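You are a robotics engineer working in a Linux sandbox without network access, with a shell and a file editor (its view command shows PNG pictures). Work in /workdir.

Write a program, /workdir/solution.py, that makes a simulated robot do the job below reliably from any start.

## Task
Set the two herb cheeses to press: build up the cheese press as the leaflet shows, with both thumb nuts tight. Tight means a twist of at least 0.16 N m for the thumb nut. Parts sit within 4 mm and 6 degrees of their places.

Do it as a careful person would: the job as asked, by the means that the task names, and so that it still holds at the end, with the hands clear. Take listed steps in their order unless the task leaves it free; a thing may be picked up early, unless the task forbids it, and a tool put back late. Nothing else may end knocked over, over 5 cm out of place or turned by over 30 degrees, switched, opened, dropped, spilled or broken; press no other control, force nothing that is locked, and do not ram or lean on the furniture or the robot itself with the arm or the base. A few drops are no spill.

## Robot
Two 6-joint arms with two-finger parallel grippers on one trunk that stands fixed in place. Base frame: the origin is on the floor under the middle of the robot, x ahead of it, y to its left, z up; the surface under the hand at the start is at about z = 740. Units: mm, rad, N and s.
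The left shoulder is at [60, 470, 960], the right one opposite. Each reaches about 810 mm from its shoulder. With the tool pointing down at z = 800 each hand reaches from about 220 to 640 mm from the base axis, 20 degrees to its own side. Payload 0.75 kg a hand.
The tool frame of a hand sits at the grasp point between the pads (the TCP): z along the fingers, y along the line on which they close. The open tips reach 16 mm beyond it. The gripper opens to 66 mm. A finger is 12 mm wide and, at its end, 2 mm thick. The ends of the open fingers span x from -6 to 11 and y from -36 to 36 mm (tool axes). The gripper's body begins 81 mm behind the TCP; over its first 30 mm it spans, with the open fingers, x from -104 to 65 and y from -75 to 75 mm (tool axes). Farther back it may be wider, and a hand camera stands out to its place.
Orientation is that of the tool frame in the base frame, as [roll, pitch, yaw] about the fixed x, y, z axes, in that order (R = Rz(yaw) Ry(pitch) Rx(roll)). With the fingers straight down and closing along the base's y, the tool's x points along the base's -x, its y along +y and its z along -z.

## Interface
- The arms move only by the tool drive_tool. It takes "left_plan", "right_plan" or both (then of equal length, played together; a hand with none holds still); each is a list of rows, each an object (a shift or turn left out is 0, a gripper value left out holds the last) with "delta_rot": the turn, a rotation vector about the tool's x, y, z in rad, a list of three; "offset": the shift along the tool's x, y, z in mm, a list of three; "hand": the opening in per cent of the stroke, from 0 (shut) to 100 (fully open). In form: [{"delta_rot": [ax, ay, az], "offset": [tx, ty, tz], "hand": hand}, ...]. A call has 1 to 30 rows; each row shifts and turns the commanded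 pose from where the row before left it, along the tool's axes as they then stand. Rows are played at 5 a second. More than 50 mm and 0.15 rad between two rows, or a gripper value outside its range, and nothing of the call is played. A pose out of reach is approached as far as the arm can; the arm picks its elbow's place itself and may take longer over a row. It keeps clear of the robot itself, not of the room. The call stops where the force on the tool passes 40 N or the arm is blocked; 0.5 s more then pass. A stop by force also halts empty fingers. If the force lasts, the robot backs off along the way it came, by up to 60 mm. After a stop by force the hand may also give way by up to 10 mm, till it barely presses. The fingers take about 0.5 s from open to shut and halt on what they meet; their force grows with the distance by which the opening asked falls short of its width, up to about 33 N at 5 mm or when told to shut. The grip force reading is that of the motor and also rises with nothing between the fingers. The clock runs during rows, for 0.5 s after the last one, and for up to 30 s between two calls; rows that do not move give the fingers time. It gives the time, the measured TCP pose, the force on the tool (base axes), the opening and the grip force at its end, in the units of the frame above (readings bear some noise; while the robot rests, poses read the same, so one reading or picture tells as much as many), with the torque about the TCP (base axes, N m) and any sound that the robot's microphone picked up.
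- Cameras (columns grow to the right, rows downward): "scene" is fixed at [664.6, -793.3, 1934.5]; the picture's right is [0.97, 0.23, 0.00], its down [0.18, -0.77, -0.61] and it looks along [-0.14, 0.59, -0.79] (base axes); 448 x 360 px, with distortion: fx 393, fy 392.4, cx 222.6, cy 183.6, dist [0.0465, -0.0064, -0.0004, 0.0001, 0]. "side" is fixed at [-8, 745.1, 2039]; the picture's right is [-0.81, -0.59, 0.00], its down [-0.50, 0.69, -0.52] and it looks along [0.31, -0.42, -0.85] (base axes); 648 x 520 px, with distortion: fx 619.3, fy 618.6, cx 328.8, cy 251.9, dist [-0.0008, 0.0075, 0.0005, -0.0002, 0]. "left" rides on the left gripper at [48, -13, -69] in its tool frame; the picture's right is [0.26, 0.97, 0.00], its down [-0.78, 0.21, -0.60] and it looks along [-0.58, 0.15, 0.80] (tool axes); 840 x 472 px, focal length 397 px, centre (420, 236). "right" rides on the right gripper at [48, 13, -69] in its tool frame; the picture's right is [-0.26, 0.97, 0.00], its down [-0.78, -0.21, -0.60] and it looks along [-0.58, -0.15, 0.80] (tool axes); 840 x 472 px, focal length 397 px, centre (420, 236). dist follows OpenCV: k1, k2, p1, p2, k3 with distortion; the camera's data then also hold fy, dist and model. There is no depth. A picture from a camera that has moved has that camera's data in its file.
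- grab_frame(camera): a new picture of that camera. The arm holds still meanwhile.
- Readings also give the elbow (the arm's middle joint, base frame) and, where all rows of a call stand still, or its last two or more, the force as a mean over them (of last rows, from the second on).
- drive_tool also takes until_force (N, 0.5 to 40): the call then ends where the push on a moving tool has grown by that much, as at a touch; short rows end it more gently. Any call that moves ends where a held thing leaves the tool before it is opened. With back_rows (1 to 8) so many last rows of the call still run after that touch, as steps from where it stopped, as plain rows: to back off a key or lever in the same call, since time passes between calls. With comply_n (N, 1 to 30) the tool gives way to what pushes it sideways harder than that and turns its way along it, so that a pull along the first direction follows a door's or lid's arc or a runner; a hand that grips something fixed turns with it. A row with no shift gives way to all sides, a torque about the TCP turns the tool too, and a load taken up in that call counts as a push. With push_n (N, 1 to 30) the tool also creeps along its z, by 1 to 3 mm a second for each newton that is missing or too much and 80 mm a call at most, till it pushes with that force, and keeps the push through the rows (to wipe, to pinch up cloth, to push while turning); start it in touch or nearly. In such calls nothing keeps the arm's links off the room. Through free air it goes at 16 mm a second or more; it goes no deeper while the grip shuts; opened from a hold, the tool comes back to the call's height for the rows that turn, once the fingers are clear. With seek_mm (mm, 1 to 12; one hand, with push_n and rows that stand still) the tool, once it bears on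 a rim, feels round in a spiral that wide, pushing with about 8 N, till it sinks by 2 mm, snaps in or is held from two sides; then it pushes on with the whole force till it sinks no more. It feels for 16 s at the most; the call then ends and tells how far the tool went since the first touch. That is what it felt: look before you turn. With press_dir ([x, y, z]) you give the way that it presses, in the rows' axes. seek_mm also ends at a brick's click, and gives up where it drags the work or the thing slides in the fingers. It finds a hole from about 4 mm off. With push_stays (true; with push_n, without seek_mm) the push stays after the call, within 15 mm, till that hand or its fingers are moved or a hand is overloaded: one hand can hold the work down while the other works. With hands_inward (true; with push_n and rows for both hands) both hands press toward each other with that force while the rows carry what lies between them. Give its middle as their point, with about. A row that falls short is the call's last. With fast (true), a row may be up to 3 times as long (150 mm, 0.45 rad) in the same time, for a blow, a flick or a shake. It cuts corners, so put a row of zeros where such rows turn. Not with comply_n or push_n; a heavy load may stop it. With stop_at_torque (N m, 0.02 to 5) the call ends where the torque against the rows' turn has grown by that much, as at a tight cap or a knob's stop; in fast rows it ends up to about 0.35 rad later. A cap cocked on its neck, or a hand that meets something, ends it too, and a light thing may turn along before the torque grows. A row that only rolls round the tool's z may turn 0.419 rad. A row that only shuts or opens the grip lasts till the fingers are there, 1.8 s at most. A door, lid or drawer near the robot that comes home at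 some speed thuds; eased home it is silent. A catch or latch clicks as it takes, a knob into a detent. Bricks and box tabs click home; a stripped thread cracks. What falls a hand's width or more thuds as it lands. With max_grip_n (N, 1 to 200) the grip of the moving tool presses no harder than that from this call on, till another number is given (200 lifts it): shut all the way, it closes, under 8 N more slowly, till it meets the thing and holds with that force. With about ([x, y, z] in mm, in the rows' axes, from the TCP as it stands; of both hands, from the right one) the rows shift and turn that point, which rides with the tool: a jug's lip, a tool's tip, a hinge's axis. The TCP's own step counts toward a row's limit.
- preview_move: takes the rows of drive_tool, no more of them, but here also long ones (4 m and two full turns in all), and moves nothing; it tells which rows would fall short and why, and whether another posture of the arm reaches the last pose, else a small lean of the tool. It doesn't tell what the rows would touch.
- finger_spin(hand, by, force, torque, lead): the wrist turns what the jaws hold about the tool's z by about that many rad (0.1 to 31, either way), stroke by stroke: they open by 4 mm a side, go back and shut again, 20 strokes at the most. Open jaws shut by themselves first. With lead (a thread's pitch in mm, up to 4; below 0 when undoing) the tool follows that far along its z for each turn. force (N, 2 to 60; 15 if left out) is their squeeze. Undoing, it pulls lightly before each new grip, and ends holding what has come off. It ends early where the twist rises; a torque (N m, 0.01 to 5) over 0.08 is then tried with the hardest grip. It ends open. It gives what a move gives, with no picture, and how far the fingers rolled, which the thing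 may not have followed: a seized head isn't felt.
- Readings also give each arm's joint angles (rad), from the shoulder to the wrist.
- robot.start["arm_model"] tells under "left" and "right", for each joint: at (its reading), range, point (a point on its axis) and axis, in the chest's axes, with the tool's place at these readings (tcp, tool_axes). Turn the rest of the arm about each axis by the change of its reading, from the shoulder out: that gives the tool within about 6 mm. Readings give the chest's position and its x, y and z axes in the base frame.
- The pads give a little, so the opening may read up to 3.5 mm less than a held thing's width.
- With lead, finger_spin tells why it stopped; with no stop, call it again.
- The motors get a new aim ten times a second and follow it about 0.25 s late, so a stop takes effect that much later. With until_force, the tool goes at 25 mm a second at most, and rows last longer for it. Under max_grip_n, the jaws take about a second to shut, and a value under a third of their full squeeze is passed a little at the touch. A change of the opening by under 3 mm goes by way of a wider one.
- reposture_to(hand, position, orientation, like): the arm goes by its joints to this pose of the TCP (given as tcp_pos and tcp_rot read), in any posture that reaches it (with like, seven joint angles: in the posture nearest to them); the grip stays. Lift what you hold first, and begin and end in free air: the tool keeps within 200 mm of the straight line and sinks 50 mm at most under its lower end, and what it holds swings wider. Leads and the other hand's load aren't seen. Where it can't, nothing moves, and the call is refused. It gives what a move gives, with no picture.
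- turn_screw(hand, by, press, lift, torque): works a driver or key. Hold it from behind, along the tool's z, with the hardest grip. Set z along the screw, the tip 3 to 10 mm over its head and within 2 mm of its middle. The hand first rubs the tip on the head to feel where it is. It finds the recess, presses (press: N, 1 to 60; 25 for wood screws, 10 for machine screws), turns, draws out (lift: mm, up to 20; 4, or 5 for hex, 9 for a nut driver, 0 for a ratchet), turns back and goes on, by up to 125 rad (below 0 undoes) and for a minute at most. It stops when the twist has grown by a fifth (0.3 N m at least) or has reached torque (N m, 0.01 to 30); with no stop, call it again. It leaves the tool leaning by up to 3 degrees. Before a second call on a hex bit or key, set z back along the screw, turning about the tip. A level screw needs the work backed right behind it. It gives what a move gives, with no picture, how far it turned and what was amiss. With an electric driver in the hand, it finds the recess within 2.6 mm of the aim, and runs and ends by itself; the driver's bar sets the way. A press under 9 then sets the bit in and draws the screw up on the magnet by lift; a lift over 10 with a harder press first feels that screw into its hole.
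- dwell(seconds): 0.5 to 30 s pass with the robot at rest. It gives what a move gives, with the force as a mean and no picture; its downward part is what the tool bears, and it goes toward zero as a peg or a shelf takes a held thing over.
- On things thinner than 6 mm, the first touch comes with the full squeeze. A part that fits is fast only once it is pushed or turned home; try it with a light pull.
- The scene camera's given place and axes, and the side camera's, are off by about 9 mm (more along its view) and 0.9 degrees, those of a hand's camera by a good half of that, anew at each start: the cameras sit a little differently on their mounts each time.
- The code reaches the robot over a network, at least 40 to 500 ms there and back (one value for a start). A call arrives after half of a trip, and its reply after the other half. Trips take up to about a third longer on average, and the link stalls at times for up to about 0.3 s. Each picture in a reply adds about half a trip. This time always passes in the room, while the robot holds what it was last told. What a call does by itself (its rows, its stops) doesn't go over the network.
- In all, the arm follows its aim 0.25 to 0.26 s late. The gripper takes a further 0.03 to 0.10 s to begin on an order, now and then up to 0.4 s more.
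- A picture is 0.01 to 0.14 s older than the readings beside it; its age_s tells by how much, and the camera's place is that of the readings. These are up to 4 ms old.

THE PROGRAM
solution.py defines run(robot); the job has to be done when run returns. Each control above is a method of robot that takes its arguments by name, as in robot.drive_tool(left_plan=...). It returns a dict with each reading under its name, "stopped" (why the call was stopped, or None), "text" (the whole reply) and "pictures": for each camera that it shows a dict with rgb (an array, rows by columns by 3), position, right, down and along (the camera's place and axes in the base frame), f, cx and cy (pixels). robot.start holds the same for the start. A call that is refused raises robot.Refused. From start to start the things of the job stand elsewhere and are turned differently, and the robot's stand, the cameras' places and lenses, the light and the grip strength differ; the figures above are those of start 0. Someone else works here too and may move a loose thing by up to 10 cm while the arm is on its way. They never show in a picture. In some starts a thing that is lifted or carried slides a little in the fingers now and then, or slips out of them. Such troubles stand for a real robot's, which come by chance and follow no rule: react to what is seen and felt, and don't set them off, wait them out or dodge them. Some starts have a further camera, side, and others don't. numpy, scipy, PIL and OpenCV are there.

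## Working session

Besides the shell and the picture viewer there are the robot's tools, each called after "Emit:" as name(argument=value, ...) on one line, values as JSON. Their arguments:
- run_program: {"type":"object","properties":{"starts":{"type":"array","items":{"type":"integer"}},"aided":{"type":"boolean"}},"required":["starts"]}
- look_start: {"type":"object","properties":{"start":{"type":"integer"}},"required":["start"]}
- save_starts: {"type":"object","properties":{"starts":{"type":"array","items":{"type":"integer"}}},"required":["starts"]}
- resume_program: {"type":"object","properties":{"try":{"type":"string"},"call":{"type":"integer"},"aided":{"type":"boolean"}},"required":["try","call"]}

Start 0 reads:
t: 0.0
left_tcp_pos: [268.2, 109.3, 1063.0]
left_tcp_rot: [3.122, -0.01, 3.138]
left_ft_force: [0.1, 0.1, 0.6]
left_ft_torque: [-0.01, 0.01, 0.0]
left_opening: 66.0
left_grasp_force: 0.1
left_joint angles: [1.047, 0.213, 0.0, 1.285, 0.0, 1.667, 1.042]
left_elbow: [120.2, 363.2, 1240.2]
right_tcp_pos: [375.9, -180.9, 999.9]
right_tcp_rot: [-3.126, -0.017, -3.138]
right_ft_force: [0.0, -0.4, 0.4]
right_ft_torque: [0.04, -0.03, -0.03]
right_opening: 66.2
right_grasp_force: 0.0
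right_joint angles: [0.742, 0.262, 0.0, 1.426, 0.0, 1.478, 0.737]
right_elbow: [161.4, -378.3, 1232.9]
chest position: [-0.0, 0.1, 960.1]
chest axes: [[1.0, 0.0, 0.0], [0.0, 1.0, 0.0], [0.0, 0.0, 1.0]]
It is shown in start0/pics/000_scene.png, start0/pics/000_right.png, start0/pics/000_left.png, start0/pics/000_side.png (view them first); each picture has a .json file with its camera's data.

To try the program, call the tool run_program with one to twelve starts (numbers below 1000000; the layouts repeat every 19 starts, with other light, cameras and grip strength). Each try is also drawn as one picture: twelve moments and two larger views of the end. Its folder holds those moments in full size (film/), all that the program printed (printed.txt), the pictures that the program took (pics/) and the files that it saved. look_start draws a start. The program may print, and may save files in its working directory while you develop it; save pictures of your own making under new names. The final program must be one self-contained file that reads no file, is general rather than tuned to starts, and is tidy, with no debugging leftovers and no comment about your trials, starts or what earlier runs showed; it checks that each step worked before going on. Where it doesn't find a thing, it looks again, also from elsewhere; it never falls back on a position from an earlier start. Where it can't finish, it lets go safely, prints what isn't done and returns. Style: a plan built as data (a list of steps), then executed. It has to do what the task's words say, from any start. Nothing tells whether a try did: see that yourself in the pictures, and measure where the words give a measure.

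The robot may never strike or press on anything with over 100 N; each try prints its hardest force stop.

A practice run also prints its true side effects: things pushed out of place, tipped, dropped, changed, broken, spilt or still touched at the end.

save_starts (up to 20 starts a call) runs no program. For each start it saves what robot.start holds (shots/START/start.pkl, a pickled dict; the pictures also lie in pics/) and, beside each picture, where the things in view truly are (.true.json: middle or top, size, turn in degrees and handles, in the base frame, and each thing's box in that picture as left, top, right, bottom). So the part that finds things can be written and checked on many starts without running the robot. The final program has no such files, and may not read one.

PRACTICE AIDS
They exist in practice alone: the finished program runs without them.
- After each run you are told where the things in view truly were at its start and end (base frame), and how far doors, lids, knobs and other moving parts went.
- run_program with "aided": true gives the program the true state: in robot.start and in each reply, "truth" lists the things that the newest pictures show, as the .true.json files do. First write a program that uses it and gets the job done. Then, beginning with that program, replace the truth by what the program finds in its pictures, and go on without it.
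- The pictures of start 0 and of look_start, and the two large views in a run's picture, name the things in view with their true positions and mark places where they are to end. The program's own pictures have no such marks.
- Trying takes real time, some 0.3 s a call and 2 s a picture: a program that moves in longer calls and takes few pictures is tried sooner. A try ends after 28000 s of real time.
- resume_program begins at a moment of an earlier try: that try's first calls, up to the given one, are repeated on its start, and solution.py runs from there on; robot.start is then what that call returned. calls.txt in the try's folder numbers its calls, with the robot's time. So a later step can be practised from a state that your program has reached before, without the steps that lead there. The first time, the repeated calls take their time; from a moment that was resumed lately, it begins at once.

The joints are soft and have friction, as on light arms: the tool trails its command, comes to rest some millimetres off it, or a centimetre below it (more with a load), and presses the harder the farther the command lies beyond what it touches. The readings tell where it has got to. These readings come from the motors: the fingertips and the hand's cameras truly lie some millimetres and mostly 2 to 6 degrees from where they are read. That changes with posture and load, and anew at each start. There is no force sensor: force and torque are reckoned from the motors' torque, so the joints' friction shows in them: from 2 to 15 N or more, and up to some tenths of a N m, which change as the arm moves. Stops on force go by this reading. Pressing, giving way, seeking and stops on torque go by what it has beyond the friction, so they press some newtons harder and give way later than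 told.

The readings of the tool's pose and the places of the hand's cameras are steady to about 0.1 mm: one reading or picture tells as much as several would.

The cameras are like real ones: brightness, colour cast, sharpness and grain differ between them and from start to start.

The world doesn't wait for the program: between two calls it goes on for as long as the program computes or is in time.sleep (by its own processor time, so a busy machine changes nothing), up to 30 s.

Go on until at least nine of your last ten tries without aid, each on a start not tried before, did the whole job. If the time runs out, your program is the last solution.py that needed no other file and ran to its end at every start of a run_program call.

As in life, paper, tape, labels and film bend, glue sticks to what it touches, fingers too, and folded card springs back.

```bash
cd /workdir; ls -laR . | head -50; nproc; free -g; python3 -V
```

```text
.:
total 16
drwxr-xr-x  4 agent agent 4096 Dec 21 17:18 .
drwxr-xr-x 22 root  root  4096 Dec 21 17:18 ..
drwxr-xr-x  2 agent agent 4096 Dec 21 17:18 pics
drwxr-xr-x  3 agent agent 4096 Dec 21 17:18 start0

./pics:
total 8
drwxr-xr-x 2 agent agent 4096 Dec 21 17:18 .
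drwxr-xr-x 4 agent agent 4096 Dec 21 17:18 ..

./start0:
total 12
drwxr-xr-x 3 agent agent 4096 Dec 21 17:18 .
drwxr-xr-x 4 agent agent 4096 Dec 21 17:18 ..
drwxr-xr-x 2 agent agent 4096 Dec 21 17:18 pics

./start0/pics:
total 1596
drwxr-xr-x 2 agent agent   4096 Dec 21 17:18 .
drwxr-xr-x 3 agent agent   4096 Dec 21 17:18 ..
-rw-r--r-- 1 agent agent    194 Jan  1  1970 000_left.json
-rw-r--r-- 1 agent agent 465822 Jan  1  1970 000_left.png
-rw-r--r-- 1 agent agent    198 Jan  1  1970 000_right.json
-rw-r--r-- 1 agent agent 449976 Jan  1  1970 000_right.png
-rw-r--r-- 1 agent agent    274 Jan  1  1970 000_scene.json
-rw-r--r-- 1 agent agent 235610 Jan  1  1970 000_scene.png
-rw-r--r-- 1 agent agent    275 Jan  1  1970 000_side.json
-rw-r--r-- 1 agent agent 451030 Jan  1  1970 000_side.png
2
               total        used        free      shared  buff/cache   available
Mem:               3           0           3           0           0           3
Swap:              0           0           0
Python 3.13.15
```

View /workdir/start0/pics/000_scene.png

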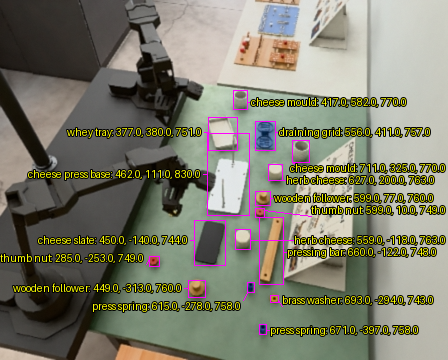

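View /workdir/start0/pics/000_right.png

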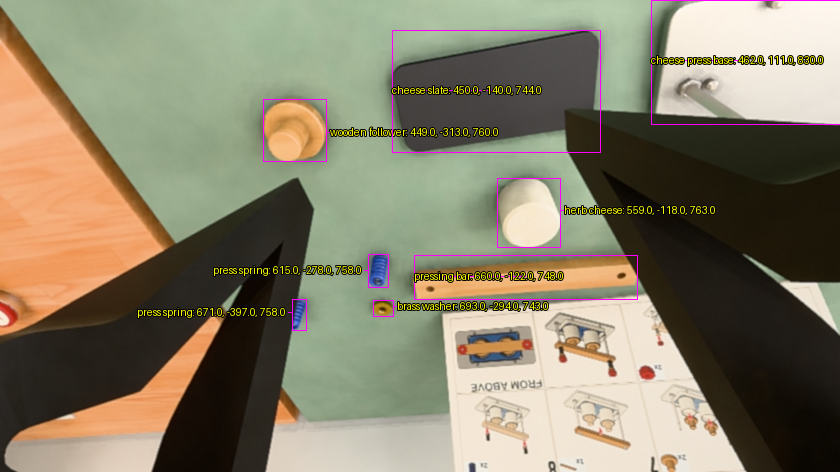

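View /workdir/start0/pics/000_left.png

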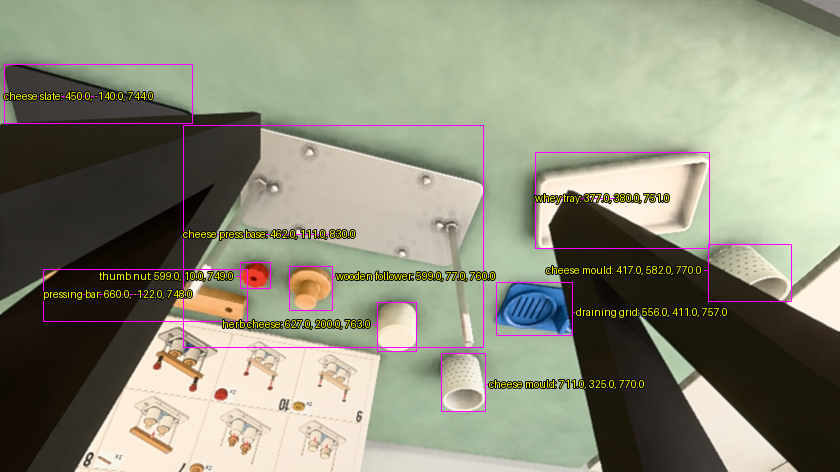

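View /workdir/start0/pics/000_side.png

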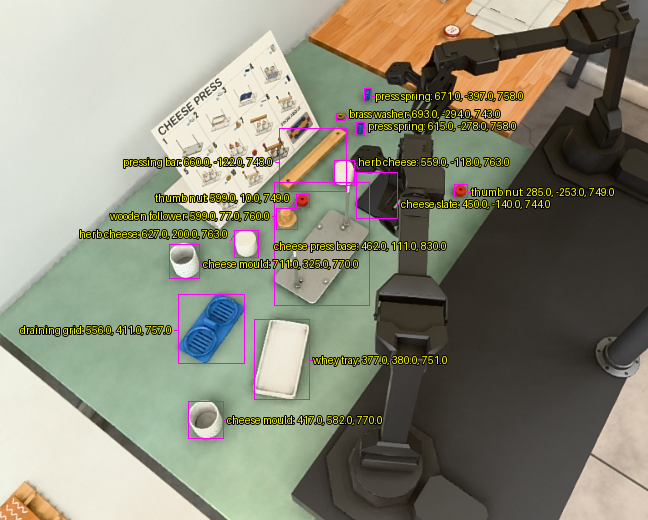

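Emit:
save_starts(starts=[0,1,2,3,4,5,6,7,8,9,10,11,12,13,14,15,16,17,18])

```text
shots/0: start.pkl, pics/000_scene.true.json, pics/000_right.true.json, pics/000_left.true.json, pics/000_side.true.json
shots/1: start.pkl, pics/000_scene.true.json, pics/000_right.true.json, pics/000_left.true.json, pics/000_side.true.json
shots/2: start.pkl, pics/000_scene.true.json, pics/000_right.true.json, pics/000_left.true.json, pics/000_side.true.json
shots/3: start.pkl, pics/000_scene.true.json, pics/000_right.true.json, pics/000_left.true.json, pics/000_side.true.json
shots/4: start.pkl, pics/000_scene.true.json, pics/000_right.true.json, pics/000_left.true.json, pics/000_side.true.json
shots/5: start.pkl, pics/000_scene.true.json, pics/000_right.true.json, pics/000_left.true.json, pics/000_side.true.json
shots/6: start.pkl, pics/000_scene.true.json, pics/000_right.true.json, pics/000_left.true.json, pics/000_side.true.json
shots/7: start.pkl, pics/000_scene.true.json, pics/000_right.true.json, pics/000_left.true.json, pics/000_side.true.json
shots/8: start.pkl, pics/000_scene.true.json, pics/000_right.true.json, pics/000_left.true.json, pics/000_side.true.json
shots/9: start.pkl, pics/000_scene.true.json, pics/000_right.true.json, pics/000_left.true.json, pics/000_side.true.json
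shots/10: start.pkl, pics/000_scene.true.json, pics/000_right.true.json, pics/000_left.true.json, pics/000_side.true.json
shots/11: start.pkl, pics/000_scene.true.json, pics/000_right.true.json, pics/000_left.true.json, pics/000_side.true.json
shots/12: start.pkl, pics/000_scene.true.json, pics/000_right.true.json, pics/000_left.true.json, pics/000_side.true.json
shots/13: start.pkl, pics/000_scene.true.json, pics/000_right.true.json, pics/000_left.true.json, pics/000_side.true.json
shots/14: start.pkl, pics/000_scene.true.json, pics/000_right.true.json, pics/000_left.true.json, pics/000_side.true.json
shots/15: start.pkl, pics/000_scene.true.json, pics/000_right.true.json, pics/000_left.true.json, pics/000_side.true.json
shots/16: start.pkl, pics/000_scene.true.json, pics/000_right.true.json, pics/000_left.true.json, pics/000_side.true.json
shots/17: start.pkl, pics/000_scene.true.json, pics/000_right.true.json, pics/000_left.true.json, pics/000_side.true.json
shots/18: start.pkl, pics/000_scene.true.json, pics/000_right.true.json, pics/000_left.true.json, pics/000_side.true.json
```

```bash
cd /workdir; cat start0/pics/*.json; pip list 2>/dev/null; which gcc g++ cc
```

```text
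{"position": [222.4, 93.8, 1133.6], "right": [-0.253, 0.9673, 0.0222], "down": [0.7836, 0.1914, 0.5911], "along": [0.5674, 0.1669, -0.8063], "f": 397.1, "cx": 420.0, "cy": 236.0, "age_s": 0.039}{"position": [328.9, -166.7, 1068.8], "right": [0.2509, 0.9678, -0.0193], "down": [0.788, -0.1926, 0.5848], "along": [0.5622, -0.1619, -0.8109], "f": 397.1, "cx": 420.0, "cy": 236.0, "age_s": 0.038}{"position": [664.6, -793.3, 1934.5], "right": [0.9743, 0.2251, 0.0], "down": [0.1784, -0.772, -0.6101], "along": [-0.1373, 0.5944, -0.7924], "f": 393.0, "cx": 222.6, "cy": 183.6, "fy": 392.4, "dist": [0.0465, -0.0064, -0.0004, 0.0001, 0], "model": "radial", "age_s": 0.029}{"position": [-8.0, 745.1, 2039.0], "right": [-0.8067, -0.5909, 0.0], "down": [-0.5048, 0.6891, -0.5199], "along": [0.3072, -0.4194, -0.8542], "f": 619.3, "cx": 328.8, "cy": 251.9, "fy": 618.6, "dist": [-0.0008, 0.0075, 0.0005, -0.0002, 0], "model": "radial", "age_s": 0.021}which: no gcc in (/usr/local/sbin:/usr/local/bin:/usr/sbin:/usr/bin:/sbin:/bin)
which: no g++ in (/usr/local/sbin:/usr/local/bin:/usr/sbin:/usr/bin:/sbin:/bin)
which: no cc in (/usr/local/sbin:/usr/local/bin:/usr/sbin:/usr/bin:/sbin:/bin)
```

```bash
cd /workdir; ls shots/0 shots/0/pics; cat shots/0/pics/000_scene.true.json; python3 -c "
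import pickle
d=pickle.load(open('shots/0/start.pkl','rb'))
for k,v in d.items():
    if k=='pictures':
        for c,p in v.items(): print(c,{a:(b if a!='rgb' else b.shape) for a,b in p.items()})
    else: print(k,repr(v))
"; python3 -c "
import numpy,scipy,cv2,PIL;print(numpy.__version__,scipy.__version__,cv2.__version__,PIL.__version__)"; python3 -c "help('modules')" 2>/dev/null | tail -80
```

```text
shots/0:
pics
start.pkl

shots/0/pics:
000_left.json
000_left.png
000_left.true.json
000_right.json
000_right.png
000_right.true.json
000_scene.json
000_scene.png
000_scene.true.json
000_side.json
000_side.png
000_side.true.json
{"time_s": 0.0, "things": [{"name": "cheese press base", "centre": [462.0, 111.0, 830.0], "size": [250.0, 120.0, 181.0], "yaw": -88.0, "tilt": 0, "foot_top_z": [740.0, 921.0], "box": [207, 133, 249, 215]}, {"name": "whey tray", "centre": [377.0, 380.0, 751.0], "size": [170.0, 90.0, 22.0], "yaw": 116.0, "tilt": 0, "foot_top_z": [740.0, 762.0], "box": [208, 117, 237, 150]}, {"name": "draining grid", "centre": [556.0, 411.0, 757.0], "size": [160.0, 80.0, 34.0], "yaw": -84.0, "tilt": 0, "foot_top_z": [740.0, 774.0], "box": [255, 121, 275, 150]}, {"name": "pressing bar", "centre": [660.0, -122.0, 748.0], "size": [244.0, 32.0, 16.0], "yaw": -93.0, "tilt": 0, "foot_top_z": [740.0, 756.0], "box": [259, 217, 283, 284]}, {"name": "cheese mould", "centre": [711.0, 325.0, 770.0], "size": [60.0, 60.0, 60.0], "yaw": -90.0, "tilt": 0, "foot_top_z": [740.0, 800.0], "box": [292, 140, 309, 162]}, {"name": "herb cheese", "centre": [627.0, 200.0, 763.0], "size": [51.0, 51.0, 46.0], "yaw": -71.0, "tilt": 0, "foot_top_z": [740.0, 786.0], "box": [268, 164, 282, 180]}, {"name": "wooden follower", "centre": [449.0, -313.0, 760.0], "size": [52.0, 52.0, 40.0], "yaw": -93.0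, "tilt": 0, "foot_top_z": [740.0, 780.0], "box": [188, 280, 205, 297]}, {"name": "press spring", "centre": [671.0, -397.0, 758.0], "size": [18.0, 18.0, 36.0], "yaw": -148.0, "tilt": 0, "foot_top_z": [740.0, 776.0], "box": [259, 324, 266, 334]}, {"name": "cheese mould", "centre": [417.0, 582.0, 770.0], "size": [60.0, 60.0, 60.0], "yaw": 97.0, "tilt": 0, "foot_top_z": [740.0, 800.0], "box": [233, 90, 247, 109]}, {"name": "herb cheese", "centre": [559.0, -118.0, 763.0], "size": [51.0, 51.0, 46.0], "yaw": 107.0, "tilt": 0, "foot_top_z": [740.0, 786.0], "box": [235, 229, 250, 249]}, {"name": "wooden follower", "centre": [599.0, 77.0, 760.0], "size": [52.0, 52.0, 40.0], "yaw": 92.0, "tilt": 0, "foot_top_z": [740.0, 780.0], "box": [255, 191, 270, 205]}, {"name": "press spring", "centre": [615.0, -278.0, 758.0], "size": [18.0, 18.0, 36.0], "yaw": 55.0, "tilt": 0, "foot_top_z": [740.0, 776.0], "box": [247, 282, 254, 292]}, {"name": "brass washer", "centre": [693.0, -294.0, 743.0], "size": [24.0, 24.0, 6.0], "yaw": -138.0, "tilt": 0, "foot_top_z": [740.0, 746.0], "box": [270, 295, 278, 302]}, {"name": "thumb nut", "centre": [599.0, 10.0, 749.0], "size": [32.0, 32.0, 18.0], "yaw": -102.0, "tilt": 0, "foot_top_z": [740.0, 758.0], "box": [255, 208, 264, 217]}, {"name": "thumb nut", "centre": [285.0, -253.0, 749.0], "size": [32.0, 32.0, 18.0], "yaw": 118.0, "tilt": 0, "foot_top_z": [740.0, 758.0], "box": [149, 256, 159, 266]}, {"name": "cheese slate", "centre": [450.0, -140.0, 744.0], "size": [160.0, 75.0, 8.0], "yaw": -90.0, "tilt": 0, "foot_top_z": [740.0, 748.0], "box": [194, 220, 225, 265]}]}stopped None
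text 't: 0.0\nleft_tcp_pos: [268.2, 109.3, 1063.0]\nleft_tcp_rot: [3.122, -0.01, 3.138]\nleft_ft_force: [0.1, 0.1, 0.6]\nleft_ft_torque: [-0.01, 0.01, 0.0]\nleft_opening: 66.0\nleft_grasp_force: 0.1\nleft_joint angles: [1.047, 0.213, 0.0, 1.285, 0.0, 1.667, 1.042]\nleft_elbow: [120.2, 363.2, 1240.2]\nright_tcp_pos: [375.9, -180.9, 999.9]\nright_tcp_rot: [-3.126, -0.017, -3.138]\nright_ft_force: [0.0, -0.4, 0.4]\nright_ft_torque: [0.04, -0.03, -0.03]\nright_opening: 66.2\nright_grasp_force: 0.0\nright_joint angles: [0.742, 0.262, 0.0, 1.426, 0.0, 1.478, 0.737]\nright_elbow: [161.4, -378.3, 1232.9]\nchest position: [-0.0, 0.1, 960.1]\nchest axes: [[1.0, 0.0, 0.0], [0.0, 1.0, 0.0], [0.0, 0.0, 1.0]]'
t 0.0
left_tcp_pos [268.2, 109.3, 1063.0]
left_tcp_rot [3.122, -0.01, 3.138]
left_ft_force [0.1, 0.1, 0.6]
left_ft_torque [-0.01, 0.01, 0.0]
left_opening 66.0
left_grasp_force 0.1
left_joint angles [1.047, 0.213, 0.0, 1.285, 0.0, 1.667, 1.042]
left_elbow [120.2, 363.2, 1240.2]
right_tcp_pos [375.9, -180.9, 999.9]
right_tcp_rot [-3.126, -0.017, -3.138]
right_ft_force [0.0, -0.4, 0.4]
right_ft_torque [0.04, -0.03, -0.03]
right_opening 66.2
right_grasp_force 0.0
right_joint angles [0.742, 0.262, 0.0, 1.426, 0.0, 1.478, 0.737]
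right_elbow [161.4, -378.3, 1232.9]
chest position [-0.0, 0.1, 960.1]
chest axes [[1.0, 0.0, 0.0], [0.0, 1.0, 0.0], [0.0, 0.0, 1.0]]
scene {'position': array([ 664.6, -793.3, 1934.5]), 'right': array([0.9743, 0.2251, 0.    ]), 'down': array([ 0.1784, -0.772 , -0.6101]), 'along': array([-0.1373,  0.5944, -0.7924]), 'f': 393.0, 'cx': 222.6, 'cy': 183.6, 'fy': 392.4, 'dist': array([ 0.0465, -0.0064, -0.0004,  0.0001,  0.    ]), 'model': 'radial', 'age_s': 0.029, 'rgb': (360, 448, 3)}
right {'position': array([ 328.9, -166.7, 1068.8]), 'right': array([ 0.2509,  0.9678, -0.0193]), 'down': array([ 0.788 , -0.1926,  0.5848]), 'along': array([ 0.5622, -0.1619, -0.8109]), 'f': 397.1, 'cx': 420.0, 'cy': 236.0, 'age_s': 0.038, 'rgb': (472, 840, 3)}
left {'position': array([ 222.4,   93.8, 1133.6]), 'right': array([-0.253 ,  0.9673,  0.0222]), 'down': array([0.7836, 0.1914, 0.5911]), 'along': array([ 0.5674,  0.1669, -0.8063]), 'f': 397.1, 'cx': 420.0, 'cy': 236.0, 'age_s': 0.039, 'rgb': (472, 840, 3)}
side {'position': array([  -8. ,  745.1, 2039. ]), 'right': array([-0.8067, -0.5909,  0.    ]), 'down': array([-0.5048,  0.6891, -0.5199]), 'along': array([ 0.3072, -0.4194, -0.8542]), 'f': 619.3, 'cx': 328.8, 'cy': 251.9, 'fy': 618.6, 'dist': array([-0.0008,  0.0075,  0.0005, -0.0002,  0.    ]), 'model': 'radial', 'age_s': 0.021, 'rgb': (520, 648, 3)}
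arm_model {'left': {'at': [1.04737, 0.2138, 0.00017, 1.28386, 0.00035, 1.66644, 1.04266], 'range': [[-3.05433, 3.05433], [-1.81514, 1.22173], [0.0, 0.0], [0.03491, 3.10669], [-3.05433, 3.05433], [-1.8326, 2.19911], [-3.05433, 3.05433]], 'point': [[60.0, 470.0, -48.0], [60.0, 470.0, 0.0], [60.0, 470.0, 0.0], [120.9, 364.5, 280.5], [220.6, 191.7, 295.2], [270.5, 105.4, 302.5], [269.3, 107.4, 197.7]], 'axis': [[0.0, 0.0, -1.0], [0.8661, 0.4999, 0.0], [0.0, 0.0, 0.0], [0.8661, 0.4999, 0.0], [-0.4986, 0.8638, -0.0731], [0.8661, 0.4999, -0.0003], [0.0115, -0.0193, 0.9997]], 'slides': [False, False, False, False, False, False, False], 'tcp': [268.3, 109.2, 102.8], 'tool_axes': [[-0.9999, 0.0039, 0.0107], [0.0041, 0.9998, 0.0193], [-0.0107, 0.0193, -0.9998]]}, 'right': {'at': [0.74142, 0.26128, 0.0, 1.42628, 0.00087, 1.47777, 0.73653], 'range': [[-3.05433, 3.05433], [-1.81514, 1.22173], [0.0, 0.0], [0.03491, 3.10669], [-3.05433, 3.05433], [-1.8326, 2.19911], [-3.05433, 3.05433]], 'point': [[60.0, -470.0, -48.1], [60.0, -470.0, 0.0], [60.0, -470.0, 0.0], [159.6, -378.8, 274.4], [306.1, -244.7, 251.1], [379.3, -177.6, 239.5], [377.4, -179.2, 134.8]], 'axis': [[0.0, 0.0, 1.0], [-0.6753, 0.7376, 0.0], [0.0, 0.0, 0.0], [-0.6753, 0.7376, 0.0], [0.7325, 0.6707, -0.1165], [-0.6752, 0.7376, 0.0009], [-0.0181, -0.0154, -0.9997]], 'slides': [False, False, False, False, False, False, False], 'tcp': [375.8, -180.7, 39.8], 'tool_axes': [[-0.9998, -0.0038, 0.0174], [-0.0041, 0.9999, -0.0154], [-0.0173, -0.0154, -0.9997]]}}
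2.3.5 1.16.1 4.12.0 12.3.0
__future__          _string             fileinput           resource
__hello__           _strptime           fnmatch             rlcompleter
__phello__          _struct             fractions           robot_link
_abc                _suggestions        fsspec              runpy
_aix_support        _symtable           ftplib              sched
_android_support    _sysconfig          functools           scipy
_apple_support      _sysconfigdata__linux_x86_64-linux-gnu gc                  secrets
_ast                _testbuffer         genericpath         select
_asyncio            _testcapi           getopt              selectors
_bisect             _testclinic         getpass             shelve
_blake2             _testclinic_limited gettext             shlex
_bz2                _testexternalinspection glfw                shutil
_codecs             _testimportmultiple glob                signal
_codecs_cn          _testinternalcapi   graphlib            site
_codecs_hk          _testlimitedcapi    grp                 smtplib
_codecs_iso2022     _testmultiphase     gzip                socket
_codecs_jp          _testsinglephase    hashlib             socketserver
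_codecs_kr          _thread             heapq               sqlite3
_codecs_tw          _threading_local    hmac                sre_compile
_collections        _tokenize           html                sre_constants
_collections_abc    _tracemalloc        http                sre_parse
_colorize           _typing             idlelib             ssl
_compat_pickle      _uuid               imaplib             stat
_compression        _warnings           importlib           statistics
_contextvars        _weakref            importlib_resources string
_csv                _weakrefset         inspect             stringprep
_ctypes             _xxtestfuzz         io                  struct
_ctypes_test        _zoneinfo           ipaddress           subprocess
_curses             abc                 itertools           symtable
_curses_panel       absl                json                sys
_datetime           antigravity         keyword             sysconfig
_dbm                argparse            linecache           syslog
_decimal            array               locale              tabnanny
_elementtree        ast                 logging             tarfile
_functools          asyncio             lzma                tempfile
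_gdbm               atexit              mailbox             termios
_hashlib            base64              marshal             test
_heapq              bdb                 math                textwrap
_imp                binascii            mimetypes           this
_interpchannels     bisect              mmap                threading
_interpqueues       builtins            modulefinder        time
_interpreters       bz2                 mujoco              timeit
_io                 cProfile            multiprocessing     tkinter
_ios_support        calendar            netrc               token
_json               cmath               ntpath              tokenize
_locale             cmd                 nturl2path          tomllib
_lsprof             code                numbers             trace
_lzma               codecs              numpy               traceback
_markupbase         codeop              opcode              tracemalloc
_md5                collections         operator            tty
_multibytecodec     colorsys            optparse            turtle
_multiprocessing    compileall          os                  turtledemo
_opcode             concurrent          pathlib             types
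_opcode_metadata    configparser        pdb                 typing
_operator           contextlib          pickle              typing_extensions
_osx_support        contextvars         pickletools         unicodedata
_pickle             copy                pkgutil             unittest
_posixshmem         copyreg             platform            urllib
_posixsubprocess    csv                 plistlib            uuid
_py_abc             ctypes              poplib              venv
_pydatetime         curses              posix               warnings
_pydecimal          cv2                 posixpath           wave
_pyio               dataclasses         pprint              weakref
_pylong             datetime            profile             webbrowser
_pyrepl             dbm                 pstats              wsgiref
_queue              decimal             pty                 xml
_random             difflib             pwd                 xmlrpc
_sha1               dis                 py_compile          xxlimited
_sha2               doctest             pyclbr              xxlimited_35
_sha3               email               pydoc               xxsubtype
_signal             encodings           pydoc_data          zipapp
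_sitebuiltins       ensurepip           pyexpat             zipfile
_socket             enum                queue               zipimport
_sqlite3            errno               quopri              zipp
_sre                etils               random              zlib
_ssl                faulthandler        re                  zoneinfo

Enter any module name to get more help.  Or, type "modules spam" to search
for modules whose name or summary contain the string "spam".
```

```bash
cd /workdir; mkdir -p dev view; cat > dev/sheet.py <<'E'
import cv2,numpy as np,sys
def sheet(files,cols,out,scale=1.0,labels=None):
    ims=[cv2.imread(f) if isinstance(f,str) else f for f in files]
    ims=[cv2.resize(i,None,fx=scale,fy=scale,interpolation=cv2.INTER_CUBIC if scale>1 else cv2.INTER_AREA) for i in ims]
    h=max(i.shape[0] for i in ims);w=max(i.shape[1] for i in ims)
    rows=(len(ims)+cols-1)//cols
    S=np.zeros((rows*h,cols*w,3),np.uint8)
    for k,i in enumerate(ims):
        r,c=divmod(k,cols);S[r*h:r*h+i.shape[0],c*w:c*w+i.shape[1]]=i
        cv2.putText(S,str(labels[k] if labels else k),(c*w+3,r*h+15),cv2.FONT_HERSHEY_SIMPLEX,0.5,(0,0,255),2)
    cv2.imwrite(out,S)
E
cd dev; python3 -c "
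from sheet import *
sheet([f'../shots/{i}/pics/000_scene.png' for i in range(12)],4,'../view/a.png')
sheet([f'../shots/{i}/pics/000_scene.png' for i in range(12,19)],4,'../view/b.png')
import json,glob,pickle
for i in range(19):
    T={}
    for f in glob.glob(f'../shots/{i}/pics/*.true.json'):
        for t in json.load(open(f))['things']: T[(t['name'],tuple(t['centre']))]=t
    d=pickle.load(open(f'../shots/{i}/start.pkl','rb'))
    print(i,len(T),d['left_tcp_pos'],d['right_tcp_pos'],d['chest position'],list(d['pictures']))
    print('   ','; '.join(f\"{k[0].split()[-1]} {k[1][0]:.0f},{k[1][1]:.0f},{t['foot_top_z'][0]:.0f}\"+(f\" y{t['yaw']:.0f}\" if t['size'][0]!=t['size'][1] else '')+(f\" T{t['tilt']}\" if t['tilt'] else '') for k,t in sorted(T.items())))
"
```

```text
0 16 [268.2, 109.3, 1063.0] [375.9, -180.9, 999.9] [-0.0, 0.1, 960.1] ['scene', 'right', 'left', 'side']
    washer 693,-294,740; mould 417,582,740; mould 711,325,740; base 462,111,740 y-88; slate 450,-140,740 y-90; grid 556,411,740 y-84; cheese 559,-118,740; cheese 627,200,740; spring 615,-278,740; spring 671,-397,740; bar 660,-122,740 y-93; nut 285,-253,740; nut 599,10,740; tray 377,380,740 y116; follower 449,-313,740; follower 599,77,740
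1 16 [277.3, 85.6, 1082.3] [429.8, -311.9, 1029.9] [-0.0, -0.2, 960.0] ['scene', 'right', 'left', 'side']
    washer 356,-539,740; washer 568,-544,740; mould 427,437,740; mould 634,409,740; base 371,10,740 y-3; grid 556,197,740 y95; cheese 328,-133,740; cheese 622,-320,740; spring 410,-498,740; spring 534,-300,740; bar 604,-75,740 y-65; nut 370,-319,740; nut 545,-357,740; tray 381,242,740 y147; follower 606,-442,740; follower 726,-421,740
2 16 [280.2, 71.7, 1047.6] [450.2, -357.9, 995.4] [-0.0, -0.0, 959.9] ['scene', 'right', 'left', 'side']
    washer 245,-245,740; washer 397,-605,740; mould 313,81,740; mould 576,458,740; base 322,-69,740 y2; grid 510,138,740 y-92; cheese 388,-473,740; cheese 494,-463,740; spring 304,-210,740; spring 627,-177,740; bar 624,-358,740 y93; nut 550,-246,740; nut 698,-388,740; tray 378,300,740 y69; follower 564,-163,740; follower 596,1,740
3 16 [350.8, -19.0, 952.3] [303.5, -352.1, 1065.0] [0.0, 0.0, 960.0] ['scene', 'right', 'left', 'side']
    washer 636,-261,740; washer 647,-613,740; mould 383,353,740; mould 583,311,740; base 437,-115,740 y-163; grid 588,87,740 y75; cheese 425,-316,748; cheese 516,-501,740; spring 603,-576,740; spring 725,-494,740; bar 280,-536,740 y-70; nut 282,-265,740; nut 383,-561,740; tray 383,125,740 y-95; follower 542,-674,740; follower 558,-367,740
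4 16 [351.3, 14.1, 953.5] [389.6, -358.5, 1086.5] [0.0, 0.0, 960.0] ['scene', 'right', 'left', 'side']
    washer 266,-438,740; washer 580,-397,740; mould 302,299,740; mould 529,483,740; base 461,-50,740 y42; grid 587,190,740 y-105; cheese 340,-380,740; cheese 479,-425,740; spring 657,-49,740; spring 697,-314,740; bar 641,-417,740 y91; nut 311,-216,740; nut 656,-118,740; tray 401,191,740 y178; follower 545,-235,740; follower 566,-313,740
5 16 [345.7, 68.8, 1005.6] [401.2, -296.4, 982.7] [0.1, 0.1, 960.2] ['scene', 'right', 'left', 'side']
    washer 230,-247,740; washer 524,-232,740; mould 501,442,740; mould 725,396,740; base 377,59,740 y-45; grid 646,56,740 y109; cheese 282,-313,740; cheese 540,-120,740; spring 523,-187,740; spring 616,-92,740; bar 719,-275,740 y-39; nut 470,-316,740; nut 624,-406,740; tray 516,301,740 y15; follower 327,-137,740; follower 703,-427,740
6 16 [343.8, 82.3, 1023.5] [339.0, -245.1, 1037.0] [-0.2, 0.0, 960.0] ['scene', 'right', 'left', 'side']
    washer 474,-541,740; washer 762,-490,740; mould 433,395,740; mould 674,401,740; base 449,-55,740 y-98; grid 516,201,740 y-97; cheese 410,-578,740; cheese 453,-337,748; spring 355,-403,740; spring 426,-499,740; bar 560,-498,740 y91; nut 592,-177,740; nut 663,-252,740; tray 356,207,740 y59; follower 470,-437,740; follower 608,-43,740
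7 16 [349.1, 42.4, 952.3] [339.1, -245.0, 1015.8] [0.0, -0.0, 959.9] ['scene', 'right', 'left', 'side']
    washer 563,-411,740; washer 564,-541,740; mould 547,433,740; mould 658,197,740; base 516,-60,740 y-86; grid 536,234,740 y-104; cheese 376,-60,740; cheese 431,-323,748; spring 413,-427,740; spring 705,-322,740; bar 624,-285,740 y-87; nut 344,-496,740; nut 527,-303,740; tray 361,275,740 y166; follower 447,-508,740; follower 767,-441,740
8 16 [370.5, 652.8, 942.9] [382.1, -261.5, 1039.0] [-0.1, -0.1, 960.1] ['scene', 'right', 'left', 'side']
    washer 348,-349,740; washer 535,-561,740; mould 373,441,740; mould 607,397,740; base 373,-13,740 y47; grid 600,244,740 y16; cheese 492,-454,740; cheese 605,-537,740; spring 534,-237,740; spring 574,-343,740; bar 671,-429,740 y-173; nut 297,-468,740; nut 608,-255,740; tray 359,313,740 y4; follower 557,-176,740; follower 613,-76,740
9 16 [351.7, -11.5, 952.6] [356.3, -406.3, 980.2] [0.2, 0.0, 960.0] ['scene', 'right', 'left', 'side']
    washer 578,-373,740; washer 705,-347,740; mould 400,411,740; mould 602,132,740; base 383,-60,740 y8; grid 650,312,740 y-84; cheese 537,-244,740; cheese 631,18,740; spring 371,-382,740; spring 534,-342,740; bar 634,-321,740 y-90; nut 457,-495,740; nut 541,-466,740; tray 347,130,740 y47; follower 314,-356,740; follower 704,-484,740
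10 16 [351.2, 28.8, 953.4] [370.6, -393.0, 1044.7] [0.1, -0.1, 959.9] ['scene', 'right', 'left', 'side']
    washer 436,-542,740; washer 533,-469,740; mould 377,174,740; mould 678,389,740; base 363,-53,740 y179; grid 654,50,740 y-58; cheese 462,-188,740; cheese 715,-128,740; spring 429,-592,740; spring 719,-291,740; bar 622,-462,740 y-89; nut 307,-249,740; nut 651,-645,740; tray 506,149,740 y-90; follower 615,-125,740; follower 658,-254,740
11 16 [330.6, 124.3, 1011.7] [360.5, -210.8, 1053.0] [0.2, 0.1, 959.9] ['scene', 'right', 'left', 'side']
    washer 279,-378,740; washer 549,-463,740; mould 462,439,740; mould 585,357,740; base 356,-46,740 y-87; grid 583,191,740 y3; cheese 550,-272,740; cheese 658,-98,740; spring 348,-323,740; spring 471,-154,740; bar 655,-302,740 y91; nut 530,-396,740; nut 532,-102,740; tray 404,235,740 y-96; follower 487,16,740; follower 532,-544,740
12 16 [288.5, 22.1, 1035.5] [443.3, -326.3, 986.4] [-0.1, -0.0, 959.9] ['scene', 'right', 'left', 'side']
    washer 433,-435,740; washer 613,-577,740; mould 502,186,740; mould 567,372,740; base 499,-37,740 y-88; grid 644,235,740 y170; cheese 368,69,740; cheese 640,-95,740; spring 558,-353,740; spring 581,-457,740; bar 625,-279,740 y-83; nut 341,-378,740; nut 633,-473,740; tray 325,241,740 y-107; follower 327,-512,740; follower 547,-221,740
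13 16 [280.8, 70.8, 1080.5] [314.6, -161.3, 1032.0] [-0.0, -0.0, 960.2] ['scene', 'right', 'left', 'side']
    washer 322,-332,740; washer 618,-105,740; mould 450,462,740; mould 671,477,740; base 415,44,740 y152; grid 615,288,740 y41; cheese 473,-435,740; cheese 697,-386,740; spring 492,-360,740; spring 570,-142,740; bar 598,-297,740 y-93; nut 321,-441,740; nut 558,-535,740; tray 397,259,740 y-38; follower 363,-156,740; follower 531,-278,740
14 16 [350.7, 39.4, 995.0] [354.9, -354.7, 1067.9] [-0.0, 0.0, 960.0] ['scene', 'right', 'left', 'side']
    washer 317,-492,740; washer 565,-275,740; mould 463,320,740; mould 572,414,740; base 497,-17,740 y-94; grid 658,172,740 y92; cheese 321,-349,740; cheese 375,-47,740; spring 272,-136,740; spring 277,-497,740; bar 686,-440,740 y-2; nut 464,-456,740; nut 639,-106,740; tray 341,217,740 y-81; follower 559,-575,740; follower 661,-254,740
15 16 [340.1, 97.6, 1025.3] [350.0, -228.8, 1034.2] [0.0, -0.0, 960.1] ['scene', 'right', 'left', 'side']
    washer 374,-335,740; washer 607,-351,740; mould 425,361,740; mould 539,427,740; base 402,43,740 y171; grid 628,214,740 y-100; cheese 294,-154,740; cheese 643,11,740; spring 424,-408,740; spring 662,-199,740; bar 736,-383,740 y-115; nut 289,-426,740; nut 499,-519,740; tray 445,196,740 y8; follower 507,-101,740; follower 538,-280,740
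16 16 [351.9, -0.3, 952.7] [367.7, -412.7, 1071.7] [0.1, 0.1, 960.1] ['scene', 'right', 'left', 'side']
    washer 300,-387,740; washer 630,-478,740; mould 565,416,740; mould 613,83,740; base 446,-102,740 y11; grid 723,253,740 y20; cheese 355,-312,740; cheese 510,-279,738 T11; spring 521,-370,740; spring 572,-525,740; bar 736,-345,740 y13; nut 519,-483,740; nut 601,-241,740; tray 472,146,740 y129; follower 289,-489,740; follower 629,-3,740
17 16 [319.4, 152.1, 1066.3] [314.1, -160.8, 1045.4] [-0.1, 0.1, 959.9] ['scene', 'right', 'left', 'side']
    washer 597,-361,740; washer 621,-106,740; mould 614,456,740; mould 682,549,740; base 403,104,740 y119; grid 659,305,740 y161; cheese 394,-246,740; cheese 559,-252,738 T13; spring 521,-377,740; spring 546,-331,740; bar 672,-266,740 y94; nut 298,-76,740; nut 489,-428,740; tray 370,356,740 y153; follower 588,124,740; follower 624,18,740
18 16 [280.0, 74.6, 1063.0] [311.1, -168.2, 1061.6] [0.1, 0.0, 960.0] ['scene', 'right', 'left', 'side']
    washer 526,-148,740; washer 537,-284,740; mould 363,279,740; mould 678,367,740; base 396,91,740 y-49; grid 601,178,740 y-91; cheese 360,-301,740; cheese 460,-484,740; spring 537,-469,740; spring 577,-102,740; bar 635,-231,740 y-92; nut 332,-203,740; nut 688,-420,740; tray 370,441,740 y132; follower 292,-117,740; follower 722,-283,740
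```

View /workdir/view/a.png

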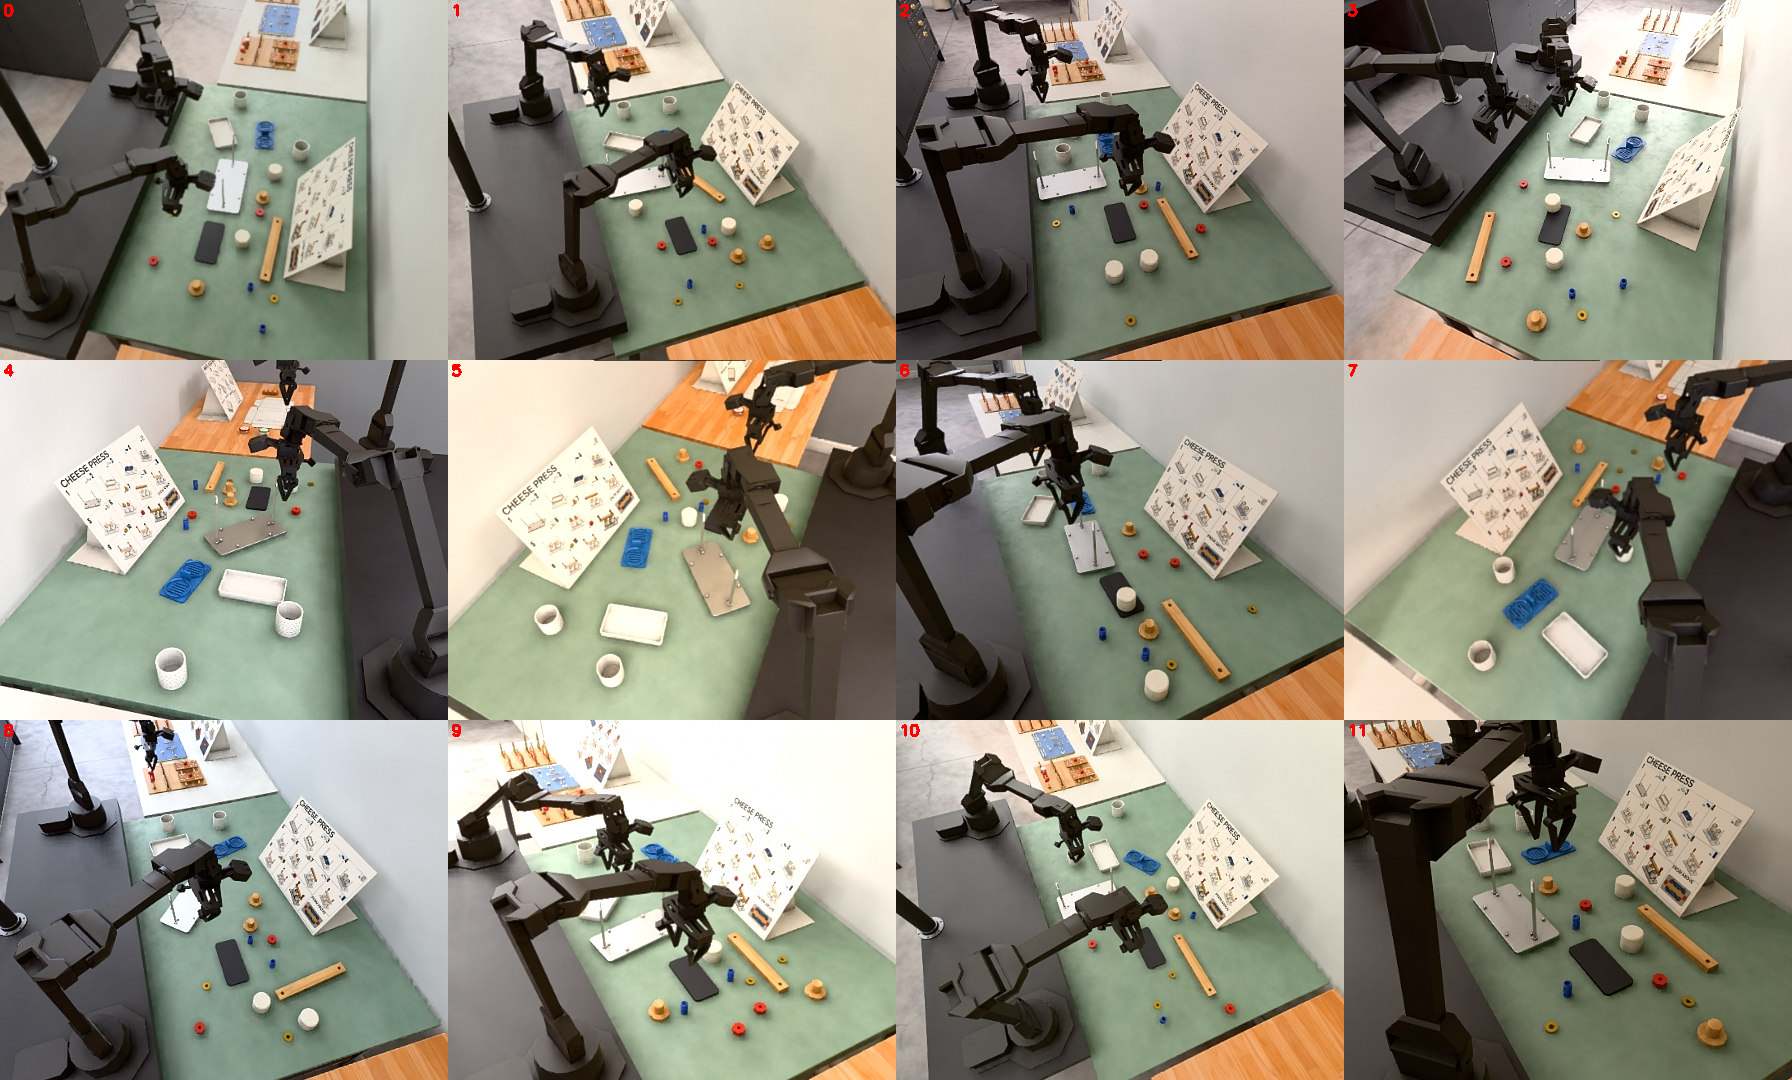

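Emit:
look_start(start=16)

```text
t: 0.0
left_tcp_pos: [351.9, -0.3, 952.7]
left_tcp_rot: [3.121, -0.014, 3.136]
left_ft_force: [0.3, -0.8, 1.3]
left_ft_torque: [0.01, 0.01, -0.02]
left_opening: 66.2
left_grasp_force: 0.1
left_joint angles: [1.016, 0.822, 0.0, 0.642, 0.0, 1.703, 1.011]
left_elbow: [196.3, 248.2, 1119.1]
right_tcp_pos: [367.7, -412.7, 1071.7]
right_tcp_rot: [-3.138, -0.017, -3.139]
right_ft_force: [0.0, -0.4, 0.1]
right_ft_torque: [0.02, 0.0, 0.01]
right_opening: 66.1
right_grasp_force: 0.0
right_joint angles: [0.183, -0.141, 0.0, 1.693, 0.0, 1.609, 0.182]
right_elbow: [77.2, -466.5, 1262.6]
chest position: [0.1, 0.1, 960.1]
chest axes: [[1.0, 0.0, 0.0], [0.0, 1.0, 0.0], [0.0, 0.0, 1.0]]
pictures: runs/002_start16/pics/000_scene.png, runs/002_start16/pics/000_right.png, runs/002_start16/pics/000_left.png, runs/002_start16/pics/000_side.png
```

```bash
cd /workdir; cat > solution.py <<'E'
import numpy as np, time, pickle
from scipy.spatial.transform import Rotation as Rot
def pose(r,h):
    return np.array(r[h+'_tcp_pos'],float), Rot.from_euler('xyz',r[h+'_tcp_rot']).as_matrix()
def rows(p0,R0,p1,R1,step=40,ang=0.12):
    rv=Rot.from_matrix(R0.T@R1).as_rotvec()
    n=int(max(1,np.ceil(np.linalg.norm(p1-p0)/step),np.ceil(np.linalg.norm(rv)/ang)))
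    out=[];R=R0
    for i in range(n):
        out.append(dict(offset=(R.T@(p1-p0)/n).tolist(),delta_rot=(rv/n).tolist()))
        R=R@Rot.from_rotvec(rv/n).as_matrix()
    return out
def run(robot):
    r=robot.start
    p,R=pose(r,'right')
    D=np.diag([-1.,1,-1])
    for p1,yaw,pit in [((560,-100,1000),0.2,-0.3),((640,-100,950),0.2,-0.45),((640,-30,950),0.2,-0.45),((640,-170,900),0.2,-0.45),((640,-30,900),0.2,-0.45)]:
        p1=np.array(p1,float)
        R1=Rot.from_euler('z',yaw).as_matrix()@Rot.from_euler('y',pit).as_matrix()@D
        t=time.time()
        r=robot.drive_tool(right_plan=rows(p,R,p1,R1))
        print(time.time()-t,r['text'],list(r),list(r['pictures']))
        p,R=p1,R1
    t=time.time()
    r=robot.grab_frame(camera='right')
    print(time.time()-t,r['text'],list(r),list(r['pictures']))
    t=time.time()
    r=robot.preview_move(right_plan=[dict(offset=[-500,0,0])])
    print(time.time()-t,r['text'],list(r))
    t=time.time()
    r=robot.dwell(seconds=0.5)
    print(time.time()-t,r['text'],list(r))
E
```

```text
(no output)
```

Emit:
run_program(starts=[0], aided=true)

```text
start 0: the program ran to its end; ended at 8 s after 8 calls; force stops 0; side effects: none; picture: runs/003_start0/film.png
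truly, at the start (base frame, mm): cheese press base middle [462.0, 111.0, 830.0], turned -88.0 degrees; whey tray middle [377.0, 380.0, 751.0], turned 116.0 degrees; draining grid middle [556.0, 411.0, 757.0], turned -84.0 degrees; pressing bar middle [660.0, -122.0, 748.0], turned -93.0 degrees; cheese mould middle [711.0, 325.0, 770.0], turned -90.0 degrees; herb cheese middle [627.0, 200.0, 763.0], turned -71.0 degrees; wooden follower middle [449.0, -313.0, 760.0], turned -93.0 degrees; press spring middle [671.0, -397.0, 758.0], turned -148.0 degrees; cheese mould middle [417.0, 582.0, 770.0], turned 97.0 degrees; herb cheese middle [559.0, -118.0, 763.0], turned 107.0 degrees; wooden follower middle [599.0, 77.0, 760.0], turned 92.0 degrees; press spring middle [615.0, -278.0, 758.0], turned 55.0 degrees; brass washer middle [693.0, -294.0, 743.0], turned -138.0 degrees; thumb nut middle [599.0, 10.0, 749.0], turned -102.0 degrees; thumb nut middle [285.0, -253.0, 749.0], turned 118.0 degrees; cheese slate middle [450.0, -140.0, 744.0], turned -90.0 degrees
truly, at the end (base frame, mm): cheese press base middle [462.0, 111.0, 830.0], turned -88.0 degrees; whey tray middle [377.0, 380.0, 751.0], turned 116.0 degrees; draining grid middle [556.0, 411.0, 757.0], turned -84.0 degrees; pressing bar middle [660.0, -122.0, 748.0], turned -93.0 degrees; cheese mould middle [711.0, 325.0, 770.0], turned -90.0 degrees; herb cheese middle [627.0, 200.0, 763.0], turned -71.0 degrees; wooden follower middle [449.0, -313.0, 760.0], turned -93.0 degrees; press spring middle [671.0, -397.0, 758.0], turned -148.0 degrees; brass washer middle [288.0, -54.0, 743.0], turned -68.0 degrees; cheese mould middle [417.0, 582.0, 770.0], turned 97.0 degrees; herb cheese middle [559.0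, -118.0, 763.0], turned 107.0 degrees; wooden follower middle [599.0, 77.0, 760.0], turned 92.0 degrees; press spring middle [615.0, -278.0, 758.0], turned 55.0 degrees; brass washer middle [693.0, -294.0, 743.0], turned -138.0 degrees; thumb nut middle [599.0, 10.0, 749.0], turned -102.0 degrees; thumb nut middle [285.0, -253.0, 749.0], turned 118.0 degrees
force: 0.0
left_joint angles: [1.047, 0.215, 0.0, 1.285, -0.003, 1.669, 1.042]
left_elbow: [120.2, 363.2, 1240.2]
right_tcp_pos: [555.3, -108.2, 935.0]
right_tcp_rot: [3.136, 0.309, -2.95]
right_ft_force: [-5.1, -3.2, -1.3]
right_ft_torque: [-0.03, -0.02, 0.02]
right_opening: 66.2
right_grasp_force: 0.2
right_joint angles: [0.675, 0.812, 0.0, 0.754, -0.143, 1.302, 0.501]
right_elbow: [262.8, -310.2, 1122.7]
right joints allow a turn about the tool's z of: [2.443, -3.491]
chest position: [-0.0, 0.1, 960.1]
chest axes: [[1.0, 0.0, 0.0], [0.0, 1.0, 0.0], [0.0, 0.0, 1.0]] ['stopped', 'text', 't', 'left_tcp_pos', 'left_tcp_rot', 'left_ft_force', 'left_ft_torque', 'left_opening', 'left_grasp_force', 'left_joint angles', 'left_elbow', 'right_tcp_pos', 'right_tcp_rot', 'right_ft_force', 'right_ft_torque', 'right_opening', 'right_grasp_force', 'right_joint angles', 'right_elbow', "right joints allow a turn about the tool's z of", 'chest position', 'chest axes', 'truth', 'pictures'] []
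0.707794189453125 taken ['stopped', 'text', 'taken', 'truth', 'pictures'] ['right']
0.1882011890411377 right hand would fall short: row 1 (row 1: the arm is stretched; short by 477.0 mm and 0.0 rad; no clear posture reaches the last pose from here) ['stopped', 'text', 'right hand would fall short', 'truth', 'pictures']
0.42379283905029297 t: 8.4
left_tcp_pos: [268.3, 109.8, 1062.9]
left_tcp_rot: [3.119, -0.009, 3.138]
left_ft_force: [0.5, 0.6, -0.3]
left_mean force: [0.32, -0.03, -0.04]
left_ft_torque: [-0.03, -0.06, 0.01]
left_opening: 66.0
left_grasp_force: 0.0
left_joint angles: [1.047, 0.215, 0.0, 1.285, -0.003, 1.669, 1.042]
left_elbow: [120.2, 363.2, 1240.2]
right_tcp_pos: [555.9, -108.1, 935.1]
right_tcp_rot: [3.138, 0.311, -2.95]
right_ft_force: [-4.5, -3.5, -1.9]
right_mean force: [-5.52, -4.43, -0.93]
right_ft_torque: [0.05, -0.03, 0.06]
right_opening: 66.2
right_grasp_force: 0.1
right_joint angles: [0.675, 0.815, 0.0, 0.745, -0.143, 1.306, 0.501]
right_elbow: [262.8, -310.2, 1122.7]
chest position: [-0.0, 0.1, 960.1]
chest axes: [[1.0, 0.0, 0.0], [0.0, 1.0, 0.0], [0.0, 0.0, 1.0]] ['stopped', 'text', 't', 'left_tcp_pos', 'left_tcp_rot', 'left_ft_force', 'left_mean force', 'left_ft_torque', 'left_opening', 'left_grasp_force', 'left_joint angles', 'left_elbow', 'right_tcp_pos', 'right_tcp_rot', 'right_ft_force', 'right_mean force', 'right_ft_torque', 'right_opening', 'right_grasp_force', 'right_joint angles', 'right_elbow', 'chest position', 'chest axes', 'truth', 'pictures']
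```

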